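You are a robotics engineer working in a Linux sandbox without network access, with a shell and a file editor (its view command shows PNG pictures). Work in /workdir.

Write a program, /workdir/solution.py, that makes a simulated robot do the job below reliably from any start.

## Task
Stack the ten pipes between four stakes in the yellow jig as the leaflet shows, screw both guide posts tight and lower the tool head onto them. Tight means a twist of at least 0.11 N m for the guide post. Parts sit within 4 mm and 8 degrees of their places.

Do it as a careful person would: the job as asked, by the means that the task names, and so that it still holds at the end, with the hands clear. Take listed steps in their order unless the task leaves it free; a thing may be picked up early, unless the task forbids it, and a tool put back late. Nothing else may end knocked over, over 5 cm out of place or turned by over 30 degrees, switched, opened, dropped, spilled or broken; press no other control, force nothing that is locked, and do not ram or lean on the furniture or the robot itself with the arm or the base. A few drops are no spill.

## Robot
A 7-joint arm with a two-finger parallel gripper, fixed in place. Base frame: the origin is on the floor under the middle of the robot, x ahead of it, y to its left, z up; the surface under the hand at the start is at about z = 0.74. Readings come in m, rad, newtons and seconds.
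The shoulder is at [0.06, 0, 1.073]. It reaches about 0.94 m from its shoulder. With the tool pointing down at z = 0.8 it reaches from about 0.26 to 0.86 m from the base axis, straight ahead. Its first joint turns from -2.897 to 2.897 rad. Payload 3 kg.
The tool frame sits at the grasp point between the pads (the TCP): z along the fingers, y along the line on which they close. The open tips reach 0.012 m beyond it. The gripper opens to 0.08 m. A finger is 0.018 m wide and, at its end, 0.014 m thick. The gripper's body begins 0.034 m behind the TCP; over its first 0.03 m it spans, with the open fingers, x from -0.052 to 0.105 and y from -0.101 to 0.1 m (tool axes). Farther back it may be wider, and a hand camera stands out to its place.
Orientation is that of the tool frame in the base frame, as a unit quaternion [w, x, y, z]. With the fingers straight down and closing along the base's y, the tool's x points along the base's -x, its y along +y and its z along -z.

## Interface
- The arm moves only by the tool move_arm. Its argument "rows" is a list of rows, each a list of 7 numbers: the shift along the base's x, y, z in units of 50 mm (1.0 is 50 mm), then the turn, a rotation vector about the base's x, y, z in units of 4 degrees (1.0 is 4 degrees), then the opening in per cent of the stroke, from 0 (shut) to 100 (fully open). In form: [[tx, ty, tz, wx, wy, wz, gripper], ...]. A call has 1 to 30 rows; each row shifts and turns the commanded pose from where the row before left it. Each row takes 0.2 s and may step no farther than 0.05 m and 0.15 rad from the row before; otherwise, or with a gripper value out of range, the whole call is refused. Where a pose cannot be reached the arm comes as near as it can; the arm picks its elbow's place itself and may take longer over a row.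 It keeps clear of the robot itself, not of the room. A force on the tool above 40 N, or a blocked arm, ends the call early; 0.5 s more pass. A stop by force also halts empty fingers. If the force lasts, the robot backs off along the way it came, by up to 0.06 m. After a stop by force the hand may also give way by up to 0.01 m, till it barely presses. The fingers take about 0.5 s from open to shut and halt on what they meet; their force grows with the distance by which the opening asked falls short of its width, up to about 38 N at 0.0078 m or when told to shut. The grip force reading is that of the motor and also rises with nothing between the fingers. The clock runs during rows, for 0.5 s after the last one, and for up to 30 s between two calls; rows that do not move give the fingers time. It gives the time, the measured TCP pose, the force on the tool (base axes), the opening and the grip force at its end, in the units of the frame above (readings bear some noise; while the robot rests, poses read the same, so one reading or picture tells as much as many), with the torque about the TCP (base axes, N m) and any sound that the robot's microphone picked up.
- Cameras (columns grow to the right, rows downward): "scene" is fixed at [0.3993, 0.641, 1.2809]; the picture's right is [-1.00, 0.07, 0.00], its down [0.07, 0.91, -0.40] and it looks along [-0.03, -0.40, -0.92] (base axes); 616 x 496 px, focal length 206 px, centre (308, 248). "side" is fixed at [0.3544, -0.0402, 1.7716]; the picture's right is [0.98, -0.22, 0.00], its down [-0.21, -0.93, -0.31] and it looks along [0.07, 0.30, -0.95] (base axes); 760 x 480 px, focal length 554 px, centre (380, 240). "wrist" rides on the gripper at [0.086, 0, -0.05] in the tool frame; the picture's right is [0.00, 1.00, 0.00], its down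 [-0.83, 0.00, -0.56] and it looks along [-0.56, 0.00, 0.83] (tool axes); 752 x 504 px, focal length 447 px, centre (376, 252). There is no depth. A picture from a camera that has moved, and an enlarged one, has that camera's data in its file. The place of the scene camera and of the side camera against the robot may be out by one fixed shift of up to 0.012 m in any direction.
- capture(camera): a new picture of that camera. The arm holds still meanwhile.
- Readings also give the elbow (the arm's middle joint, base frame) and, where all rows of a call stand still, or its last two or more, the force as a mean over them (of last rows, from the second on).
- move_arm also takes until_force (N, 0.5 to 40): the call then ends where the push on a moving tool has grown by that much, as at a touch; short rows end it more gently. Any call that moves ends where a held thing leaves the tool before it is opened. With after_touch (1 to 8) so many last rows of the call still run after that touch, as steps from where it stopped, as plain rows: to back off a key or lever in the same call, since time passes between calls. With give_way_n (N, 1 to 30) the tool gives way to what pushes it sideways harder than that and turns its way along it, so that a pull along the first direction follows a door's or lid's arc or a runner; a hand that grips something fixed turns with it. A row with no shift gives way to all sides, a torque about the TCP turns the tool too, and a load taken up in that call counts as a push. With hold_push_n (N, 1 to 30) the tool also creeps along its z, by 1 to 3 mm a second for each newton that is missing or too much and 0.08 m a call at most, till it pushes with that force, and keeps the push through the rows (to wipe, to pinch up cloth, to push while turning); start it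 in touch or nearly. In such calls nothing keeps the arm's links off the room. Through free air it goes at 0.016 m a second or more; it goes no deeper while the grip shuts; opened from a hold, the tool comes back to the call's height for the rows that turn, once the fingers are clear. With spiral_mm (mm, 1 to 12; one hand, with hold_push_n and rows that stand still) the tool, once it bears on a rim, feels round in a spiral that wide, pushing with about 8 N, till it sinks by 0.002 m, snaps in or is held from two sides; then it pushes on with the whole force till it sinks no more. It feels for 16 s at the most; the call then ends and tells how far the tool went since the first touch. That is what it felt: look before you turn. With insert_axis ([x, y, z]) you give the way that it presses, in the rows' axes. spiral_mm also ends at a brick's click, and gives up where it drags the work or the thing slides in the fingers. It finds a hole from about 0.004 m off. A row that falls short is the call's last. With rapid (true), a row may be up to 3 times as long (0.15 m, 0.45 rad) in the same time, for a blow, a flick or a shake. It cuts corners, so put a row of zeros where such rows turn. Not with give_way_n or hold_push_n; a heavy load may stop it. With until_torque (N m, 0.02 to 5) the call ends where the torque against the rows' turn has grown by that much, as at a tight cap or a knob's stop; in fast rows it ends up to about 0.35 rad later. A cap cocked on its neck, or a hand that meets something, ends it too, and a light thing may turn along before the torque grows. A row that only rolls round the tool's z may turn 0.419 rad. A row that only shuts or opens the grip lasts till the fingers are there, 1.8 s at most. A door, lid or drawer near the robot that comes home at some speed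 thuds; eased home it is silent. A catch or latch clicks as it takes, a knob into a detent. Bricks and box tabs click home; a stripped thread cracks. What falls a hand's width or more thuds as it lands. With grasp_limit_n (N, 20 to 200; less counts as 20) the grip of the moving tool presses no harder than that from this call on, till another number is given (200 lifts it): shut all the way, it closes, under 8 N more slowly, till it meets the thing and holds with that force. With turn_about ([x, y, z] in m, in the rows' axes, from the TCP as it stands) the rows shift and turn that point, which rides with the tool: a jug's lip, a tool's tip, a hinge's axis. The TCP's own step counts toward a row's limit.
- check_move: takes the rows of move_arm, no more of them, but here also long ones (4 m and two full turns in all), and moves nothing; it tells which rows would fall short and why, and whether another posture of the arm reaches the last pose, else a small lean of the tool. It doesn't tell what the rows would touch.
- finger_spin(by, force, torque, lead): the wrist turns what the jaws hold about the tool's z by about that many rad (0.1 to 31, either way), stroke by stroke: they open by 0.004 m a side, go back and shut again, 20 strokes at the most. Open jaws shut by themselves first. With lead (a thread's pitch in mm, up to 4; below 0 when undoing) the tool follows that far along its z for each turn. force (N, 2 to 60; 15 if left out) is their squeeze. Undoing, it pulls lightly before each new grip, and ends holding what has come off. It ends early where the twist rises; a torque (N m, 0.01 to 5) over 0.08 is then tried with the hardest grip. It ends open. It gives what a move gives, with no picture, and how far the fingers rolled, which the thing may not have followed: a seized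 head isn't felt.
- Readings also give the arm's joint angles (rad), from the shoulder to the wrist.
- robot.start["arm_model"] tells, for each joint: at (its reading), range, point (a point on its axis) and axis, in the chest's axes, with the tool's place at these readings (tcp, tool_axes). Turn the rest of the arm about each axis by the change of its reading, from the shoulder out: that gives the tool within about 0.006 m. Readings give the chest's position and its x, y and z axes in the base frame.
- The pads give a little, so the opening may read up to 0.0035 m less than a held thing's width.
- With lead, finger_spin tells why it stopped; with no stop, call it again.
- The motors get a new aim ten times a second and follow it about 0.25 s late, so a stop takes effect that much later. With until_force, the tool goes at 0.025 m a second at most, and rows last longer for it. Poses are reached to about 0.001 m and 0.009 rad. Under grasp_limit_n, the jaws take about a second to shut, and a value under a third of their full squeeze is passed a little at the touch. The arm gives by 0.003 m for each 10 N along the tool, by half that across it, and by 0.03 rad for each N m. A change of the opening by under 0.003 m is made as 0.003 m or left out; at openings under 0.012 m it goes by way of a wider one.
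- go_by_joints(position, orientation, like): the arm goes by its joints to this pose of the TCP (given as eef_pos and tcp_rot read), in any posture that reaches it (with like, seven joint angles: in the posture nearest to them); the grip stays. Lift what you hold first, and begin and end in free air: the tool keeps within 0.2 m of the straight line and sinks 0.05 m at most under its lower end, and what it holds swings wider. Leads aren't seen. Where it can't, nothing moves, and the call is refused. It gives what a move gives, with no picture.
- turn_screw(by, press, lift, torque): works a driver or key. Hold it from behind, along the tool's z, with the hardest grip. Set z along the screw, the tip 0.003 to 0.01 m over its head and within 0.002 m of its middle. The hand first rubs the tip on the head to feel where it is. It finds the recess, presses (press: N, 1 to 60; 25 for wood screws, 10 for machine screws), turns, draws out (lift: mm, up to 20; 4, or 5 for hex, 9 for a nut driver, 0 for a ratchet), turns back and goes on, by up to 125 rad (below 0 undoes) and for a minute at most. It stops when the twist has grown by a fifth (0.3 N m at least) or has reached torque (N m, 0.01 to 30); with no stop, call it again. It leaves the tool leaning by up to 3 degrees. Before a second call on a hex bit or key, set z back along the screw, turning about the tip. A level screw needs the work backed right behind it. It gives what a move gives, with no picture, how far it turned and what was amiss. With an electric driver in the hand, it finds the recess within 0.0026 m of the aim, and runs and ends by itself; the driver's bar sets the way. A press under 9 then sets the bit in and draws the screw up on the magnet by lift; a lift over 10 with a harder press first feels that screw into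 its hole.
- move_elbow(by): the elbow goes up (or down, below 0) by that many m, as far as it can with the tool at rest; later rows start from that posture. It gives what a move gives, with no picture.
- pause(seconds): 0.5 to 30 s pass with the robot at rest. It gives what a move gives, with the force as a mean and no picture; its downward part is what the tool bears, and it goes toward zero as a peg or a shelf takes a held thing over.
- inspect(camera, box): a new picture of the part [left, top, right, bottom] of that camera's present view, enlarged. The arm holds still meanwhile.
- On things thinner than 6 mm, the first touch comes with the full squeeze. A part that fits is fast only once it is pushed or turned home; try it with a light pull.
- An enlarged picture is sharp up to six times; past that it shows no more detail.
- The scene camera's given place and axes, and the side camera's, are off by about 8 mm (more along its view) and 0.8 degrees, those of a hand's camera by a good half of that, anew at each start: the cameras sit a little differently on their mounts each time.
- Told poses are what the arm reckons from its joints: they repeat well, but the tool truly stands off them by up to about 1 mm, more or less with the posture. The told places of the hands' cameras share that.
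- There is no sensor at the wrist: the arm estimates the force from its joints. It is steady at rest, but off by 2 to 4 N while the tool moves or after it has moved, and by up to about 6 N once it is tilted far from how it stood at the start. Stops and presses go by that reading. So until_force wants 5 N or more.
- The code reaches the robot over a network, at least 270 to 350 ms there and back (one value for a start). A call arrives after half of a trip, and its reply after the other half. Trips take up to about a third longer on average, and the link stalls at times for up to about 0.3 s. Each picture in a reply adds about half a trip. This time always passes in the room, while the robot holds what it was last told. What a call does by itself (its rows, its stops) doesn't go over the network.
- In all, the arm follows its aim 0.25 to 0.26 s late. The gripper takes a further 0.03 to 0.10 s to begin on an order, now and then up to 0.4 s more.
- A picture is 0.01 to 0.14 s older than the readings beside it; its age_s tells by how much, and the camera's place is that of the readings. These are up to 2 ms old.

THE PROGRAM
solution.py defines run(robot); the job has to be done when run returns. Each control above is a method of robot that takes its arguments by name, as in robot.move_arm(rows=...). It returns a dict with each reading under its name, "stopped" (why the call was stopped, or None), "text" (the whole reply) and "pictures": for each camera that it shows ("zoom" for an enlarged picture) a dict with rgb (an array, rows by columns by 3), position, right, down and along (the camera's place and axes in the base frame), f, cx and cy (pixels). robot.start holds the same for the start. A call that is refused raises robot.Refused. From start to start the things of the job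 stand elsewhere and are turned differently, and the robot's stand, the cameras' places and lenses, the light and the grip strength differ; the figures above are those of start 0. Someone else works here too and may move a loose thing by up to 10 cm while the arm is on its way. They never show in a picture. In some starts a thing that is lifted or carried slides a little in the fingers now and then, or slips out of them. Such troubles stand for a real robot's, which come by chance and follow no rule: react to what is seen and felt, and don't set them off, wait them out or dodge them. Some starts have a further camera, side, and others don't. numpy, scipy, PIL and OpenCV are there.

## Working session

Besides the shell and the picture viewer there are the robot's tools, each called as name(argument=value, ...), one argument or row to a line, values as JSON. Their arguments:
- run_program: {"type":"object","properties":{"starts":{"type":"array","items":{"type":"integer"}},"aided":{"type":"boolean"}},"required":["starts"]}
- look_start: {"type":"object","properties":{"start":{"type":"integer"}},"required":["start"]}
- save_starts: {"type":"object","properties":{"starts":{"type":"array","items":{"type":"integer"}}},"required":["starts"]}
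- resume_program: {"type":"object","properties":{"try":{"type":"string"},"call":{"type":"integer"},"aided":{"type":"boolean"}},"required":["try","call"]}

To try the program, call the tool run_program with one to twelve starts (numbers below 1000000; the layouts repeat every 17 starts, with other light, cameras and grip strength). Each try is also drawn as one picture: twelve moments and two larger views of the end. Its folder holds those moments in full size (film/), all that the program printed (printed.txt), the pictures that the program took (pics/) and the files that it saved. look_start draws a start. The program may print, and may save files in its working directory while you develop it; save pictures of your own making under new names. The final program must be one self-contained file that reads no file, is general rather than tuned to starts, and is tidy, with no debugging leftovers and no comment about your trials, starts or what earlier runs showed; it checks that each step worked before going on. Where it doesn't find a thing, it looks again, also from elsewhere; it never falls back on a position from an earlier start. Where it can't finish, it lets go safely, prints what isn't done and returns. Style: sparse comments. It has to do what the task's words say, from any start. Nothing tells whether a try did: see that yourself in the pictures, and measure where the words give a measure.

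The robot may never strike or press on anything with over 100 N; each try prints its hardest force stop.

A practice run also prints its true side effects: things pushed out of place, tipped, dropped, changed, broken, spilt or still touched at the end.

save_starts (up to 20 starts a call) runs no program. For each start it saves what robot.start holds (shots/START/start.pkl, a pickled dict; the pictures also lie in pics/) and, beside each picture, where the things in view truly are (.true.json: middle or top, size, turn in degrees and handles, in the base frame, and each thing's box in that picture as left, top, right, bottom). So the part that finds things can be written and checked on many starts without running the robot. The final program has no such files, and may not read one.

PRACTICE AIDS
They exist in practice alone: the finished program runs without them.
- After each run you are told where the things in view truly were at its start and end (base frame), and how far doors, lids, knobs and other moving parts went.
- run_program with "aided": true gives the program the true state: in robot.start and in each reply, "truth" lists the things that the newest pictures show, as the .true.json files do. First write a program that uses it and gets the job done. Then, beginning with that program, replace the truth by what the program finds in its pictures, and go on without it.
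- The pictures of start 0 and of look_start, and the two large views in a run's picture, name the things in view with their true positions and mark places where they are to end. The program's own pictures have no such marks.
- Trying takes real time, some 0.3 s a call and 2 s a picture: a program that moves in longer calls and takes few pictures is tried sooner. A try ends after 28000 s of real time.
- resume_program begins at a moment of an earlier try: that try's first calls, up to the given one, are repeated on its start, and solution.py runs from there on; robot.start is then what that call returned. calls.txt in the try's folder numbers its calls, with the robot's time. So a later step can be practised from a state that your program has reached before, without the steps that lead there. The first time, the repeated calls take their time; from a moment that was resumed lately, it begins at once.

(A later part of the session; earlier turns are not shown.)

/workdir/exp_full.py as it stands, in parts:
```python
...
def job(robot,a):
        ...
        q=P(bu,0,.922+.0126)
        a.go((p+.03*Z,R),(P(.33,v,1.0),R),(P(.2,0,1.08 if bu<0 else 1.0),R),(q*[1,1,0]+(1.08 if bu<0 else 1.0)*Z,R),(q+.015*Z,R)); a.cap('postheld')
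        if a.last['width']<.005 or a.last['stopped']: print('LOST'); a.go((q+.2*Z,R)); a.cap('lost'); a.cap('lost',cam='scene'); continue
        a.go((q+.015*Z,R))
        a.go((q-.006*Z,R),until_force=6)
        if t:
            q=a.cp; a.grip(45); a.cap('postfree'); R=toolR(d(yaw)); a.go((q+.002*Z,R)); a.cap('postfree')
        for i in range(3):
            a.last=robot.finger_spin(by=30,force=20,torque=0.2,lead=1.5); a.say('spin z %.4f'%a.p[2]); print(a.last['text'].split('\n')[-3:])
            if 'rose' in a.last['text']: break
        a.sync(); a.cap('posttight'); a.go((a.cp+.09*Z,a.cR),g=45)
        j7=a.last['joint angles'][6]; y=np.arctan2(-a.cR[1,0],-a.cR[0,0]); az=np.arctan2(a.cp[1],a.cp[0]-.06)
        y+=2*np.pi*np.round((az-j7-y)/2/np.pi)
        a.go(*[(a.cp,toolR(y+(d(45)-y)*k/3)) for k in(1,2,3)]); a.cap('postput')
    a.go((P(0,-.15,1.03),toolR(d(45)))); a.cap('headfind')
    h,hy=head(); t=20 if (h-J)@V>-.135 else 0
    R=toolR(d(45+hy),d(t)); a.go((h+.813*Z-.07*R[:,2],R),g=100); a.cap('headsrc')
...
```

```bash
cd /workdir; grep -vE '^(chest|elbow|joint|tcp_rot|mean)' runs/006_start12/printed.txt | cut -c1-120 | head -52
```

```text
turn 8 yaw 12.1 z 0.9353 T [0.14, -0.1, -0.02] F [-1.6, 0.0, -1.4] w 0.0156 42.8 None 
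turn 8 yaw 4.0 z 0.9352 T [0.1, -0.26, -0.06] F [-2.4, 0.3, -3.6] w 0.0156 42.5 None 
turn 8 yaw -3.8 z 0.9352 T [0.08, -0.38, -0.22] F [-1.1, 1.1, -2.2] w 0.0156 42.5 None 
turn 8 yaw -11.9 z 0.935 T [-0.08, -0.26, -0.18] F [-0.5, 2.0, -3.4] w 0.0156 42.9 None 
time: 400.0
eef_pos: [0.4954, 0.5154, 0.9303]
contact_force: [-2.1, 0.7, -1.2]
ft_torque: [0.05, -0.36, -0.18]
width: 0.0256
gripper_force: 0.1
fingers rolled: 18.5
strokes: 8
stopped: the twist at the wrist rose to the torque asked for
grip 401.2 F [-2.2, 0.6, -1.2] w 0.0154 43.4  
turn 0 yaw 31.2 z 0.9303 T [0.09, -0.35, -0.1] F [-2.2, 0.7, -1.2] w 0.0154 43.2 None 
turn -1 yaw 31.7 z 0.9303 T [0.08, -0.3, -0.28] F [-1.8, 0.8, -0.3] w 0.0154 43.0 None 
turn -1 yaw 32.7 z 0.9303 T [0.22, -0.14, -0.35] F [-1.2, -1.3, -0.2] w 0.0154 43.3 None 
turn -1 yaw 34.1 z 0.9303 T [-0.05, -0.21, -0.31] F [-1.8, 0.6, 0.4] w 0.0154 42.9 None 
turn -1 yaw 34.8 z 0.9303 T [0.01, -0.26, -0.39] F [-1.6, 0.5, 1.4] w 0.0154 43.9 None 
turn -1 yaw 35.9 z 0.9303 T [-0.06, -0.33, -0.36] F [-1.6, 1.3, 0.6] w 0.0154 43.3 None 
turn -1 yaw 36.6 z 0.9303 T [-0.02, -0.33, -0.43] F [-2.2, 1.5, -1.2] w 0.0154 42.8 None 
turn -1 yaw 37.9 z 0.9303 T [0.01, -0.16, -0.32] F [-1.6, 0.5, -0.1] w 0.0154 42.8 None 
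turn -1 yaw 38.5 z 0.9303 T [0.15, -0.19, -0.42] F [-2.1, -0.5, -0.5] w 0.0154 43.4 None 
turn -1 yaw 39.9 z 0.9303 T [0.05, -0.02, -0.42] F [-0.5, 0.6, 1.1] w 0.0154 43.3 None 
turn -1 yaw 40.6 z 0.9303 T [0.03, -0.1, -0.37] F [-0.6, 1.2, 1.0] w 0.0154 43.4 None 
turn -1 yaw 41.9 z 0.9303 T [0.15, -0.17, -0.34] F [-1.6, -0.1, -1.4] w 0.0154 43.0 None 
turn -1 yaw 42.7 z 0.9303 T [0.01, -0.04, -0.33] F [-0.4, 0.4, -0.7] w 0.0154 43.4 None 
turn -5 yaw 48.1 z 0.9303 T [0.21, -0.16, -0.12] F [-0.8, -0.7, 0.9] w 0.0154 43.1 None 
turn -5 yaw 53.0 z 0.9304 T [0.07, -0.12, -0.15] F [-1.0, 1.0, 0.3] w 0.0154 43.4 None 
turn -5 yaw 57.8 z 0.9304 T [0.08, -0.19, -0.15] F [-1.5, -0.1, 0.5] w 0.0154 42.7 None 
turn 4 yaw 54.3 z 0.9304 T [0.08, -0.13, -0.16] F [-1.0, 1.5, 1.1] w 0.0154 42.7 None 
turn 4 yaw 50.4 z 0.9304 T [0.09, -0.14, -0.17] F [-1.3, 0.3, -0.2] w 0.0154 42.9 None 
turn 4 yaw 46.2 z 0.9303 T [0.22, -0.31, -0.16] F [-1.0, -0.1, 0.2] w 0.0154 43.1 None 
turn 4 yaw 42.5 z 0.9303 T [-0.07, -0.15, -0.06] F [-0.1, 1.7, 1.4] w 0.0154 42.9 None 
turn 4 yaw 38.4 z 0.9303 T [0.18, -0.15, -0.13] F [-0.5, -0.2, -0.1] w 0.0154 42.5 None 
turn 4 yaw 34.6 z 0.9303 T [0.33, -0.16, -0.03] F [-0.1, -1.7, 0.4] w 0.0154 42.8 None 
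turn 1 yaw 33.4 z 0.9303 T [0.24, -0.21, -0.05] F [-0.3, -0.4, 0.6] w 0.0154 43.2 None 
turn 1 yaw 32.8 z 0.9303 T [0.25, -0.33, 0.05] F [-1.7, -0.6, 0.1] w 0.0154 43.4 None 
turn 1 yaw 31.7 z 0.9303 T [0.2, -0.13, 0.18] F [-1.1, -0.2, 0.0] w 0.0154 43.3 None 
turn 1 yaw 30.9 z 0.9303 T [0.33, -0.11, 0.26] F [-1.0, -0.8, -0.6] w 0.0154 42.6 None 
turn 1 yaw 29.9 z 0.9303 T [0.12, -0.06, 0.16] F [-1.2, 0.5, -0.4] w 0.0154 43.3 None 
turn 1 yaw 28.7 z 0.9303 T [0.08, -0.11, 0.32] F [-2.0, 0.4, 0.0] w 0.0156 43.2 None 
turn 1 yaw 27.7 z 0.9303 T [0.02, -0.2, 0.05] F [-1.7, 0.3, 0.9] w 0.0156 43.2 None 
turn 1 yaw 26.5 z 0.9303 T [0.03, -0.1, 0.05] F [-0.9, 0.6, -0.8] w 0.0156 42.8 None 
turn 1 yaw 25.4 z 0.9303 T [0.11, -0.08, -0.04] F [-0.3, 0.1, -0.2] w 0.0156 42.6 None 
turn 1 yaw 24.8 z 0.9303 T [0.19, -0.15, 0.04] F [-0.7, -0.6, 0.2] w 0.0156 43.0 None 
turn 1 yaw 23.5 z 0.9303 T [0.03, -0.18, 0.0] F [-0.7, 0.6, 1.0] w 0.0158 43.3 None 
turn 1 yaw 22.4 z 0.9303 T [0.12, -0.16, 0.03] F [-0.7, 0.2, -0.1] w 0.0158 42.7 None 
turn 1 yaw 21.5 z 0.9303 T [-0.01, -0.14, 0.05] F [-1.0, 1.3, 1.0] w 0.0158 43.4 None 
turn 1 yaw 20.3 z 0.9303 T [0.13, -0.14, 0.07] F [-0.7, -0.1, 1.4] w 0.0156 43.2 None 
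turn 6 yaw 14.4 z 0.9303 T [0.07, -0.04, -0.01] F [-1.7, 0.6, 0.1] w 0.0154 42.2 None 
turn 6 yaw 8.7 z 0.9303 T [0.15, -0.24, 0.14] F [-1.9, -0.1, 0.6] w 0.0154 42.7 None 
```

```bash
cd /workdir; sed -i 's/by=30,force=20/by=30,force=30/' exp_full.py; cp exp_full.py solution.py
```

```text
(no output)
```

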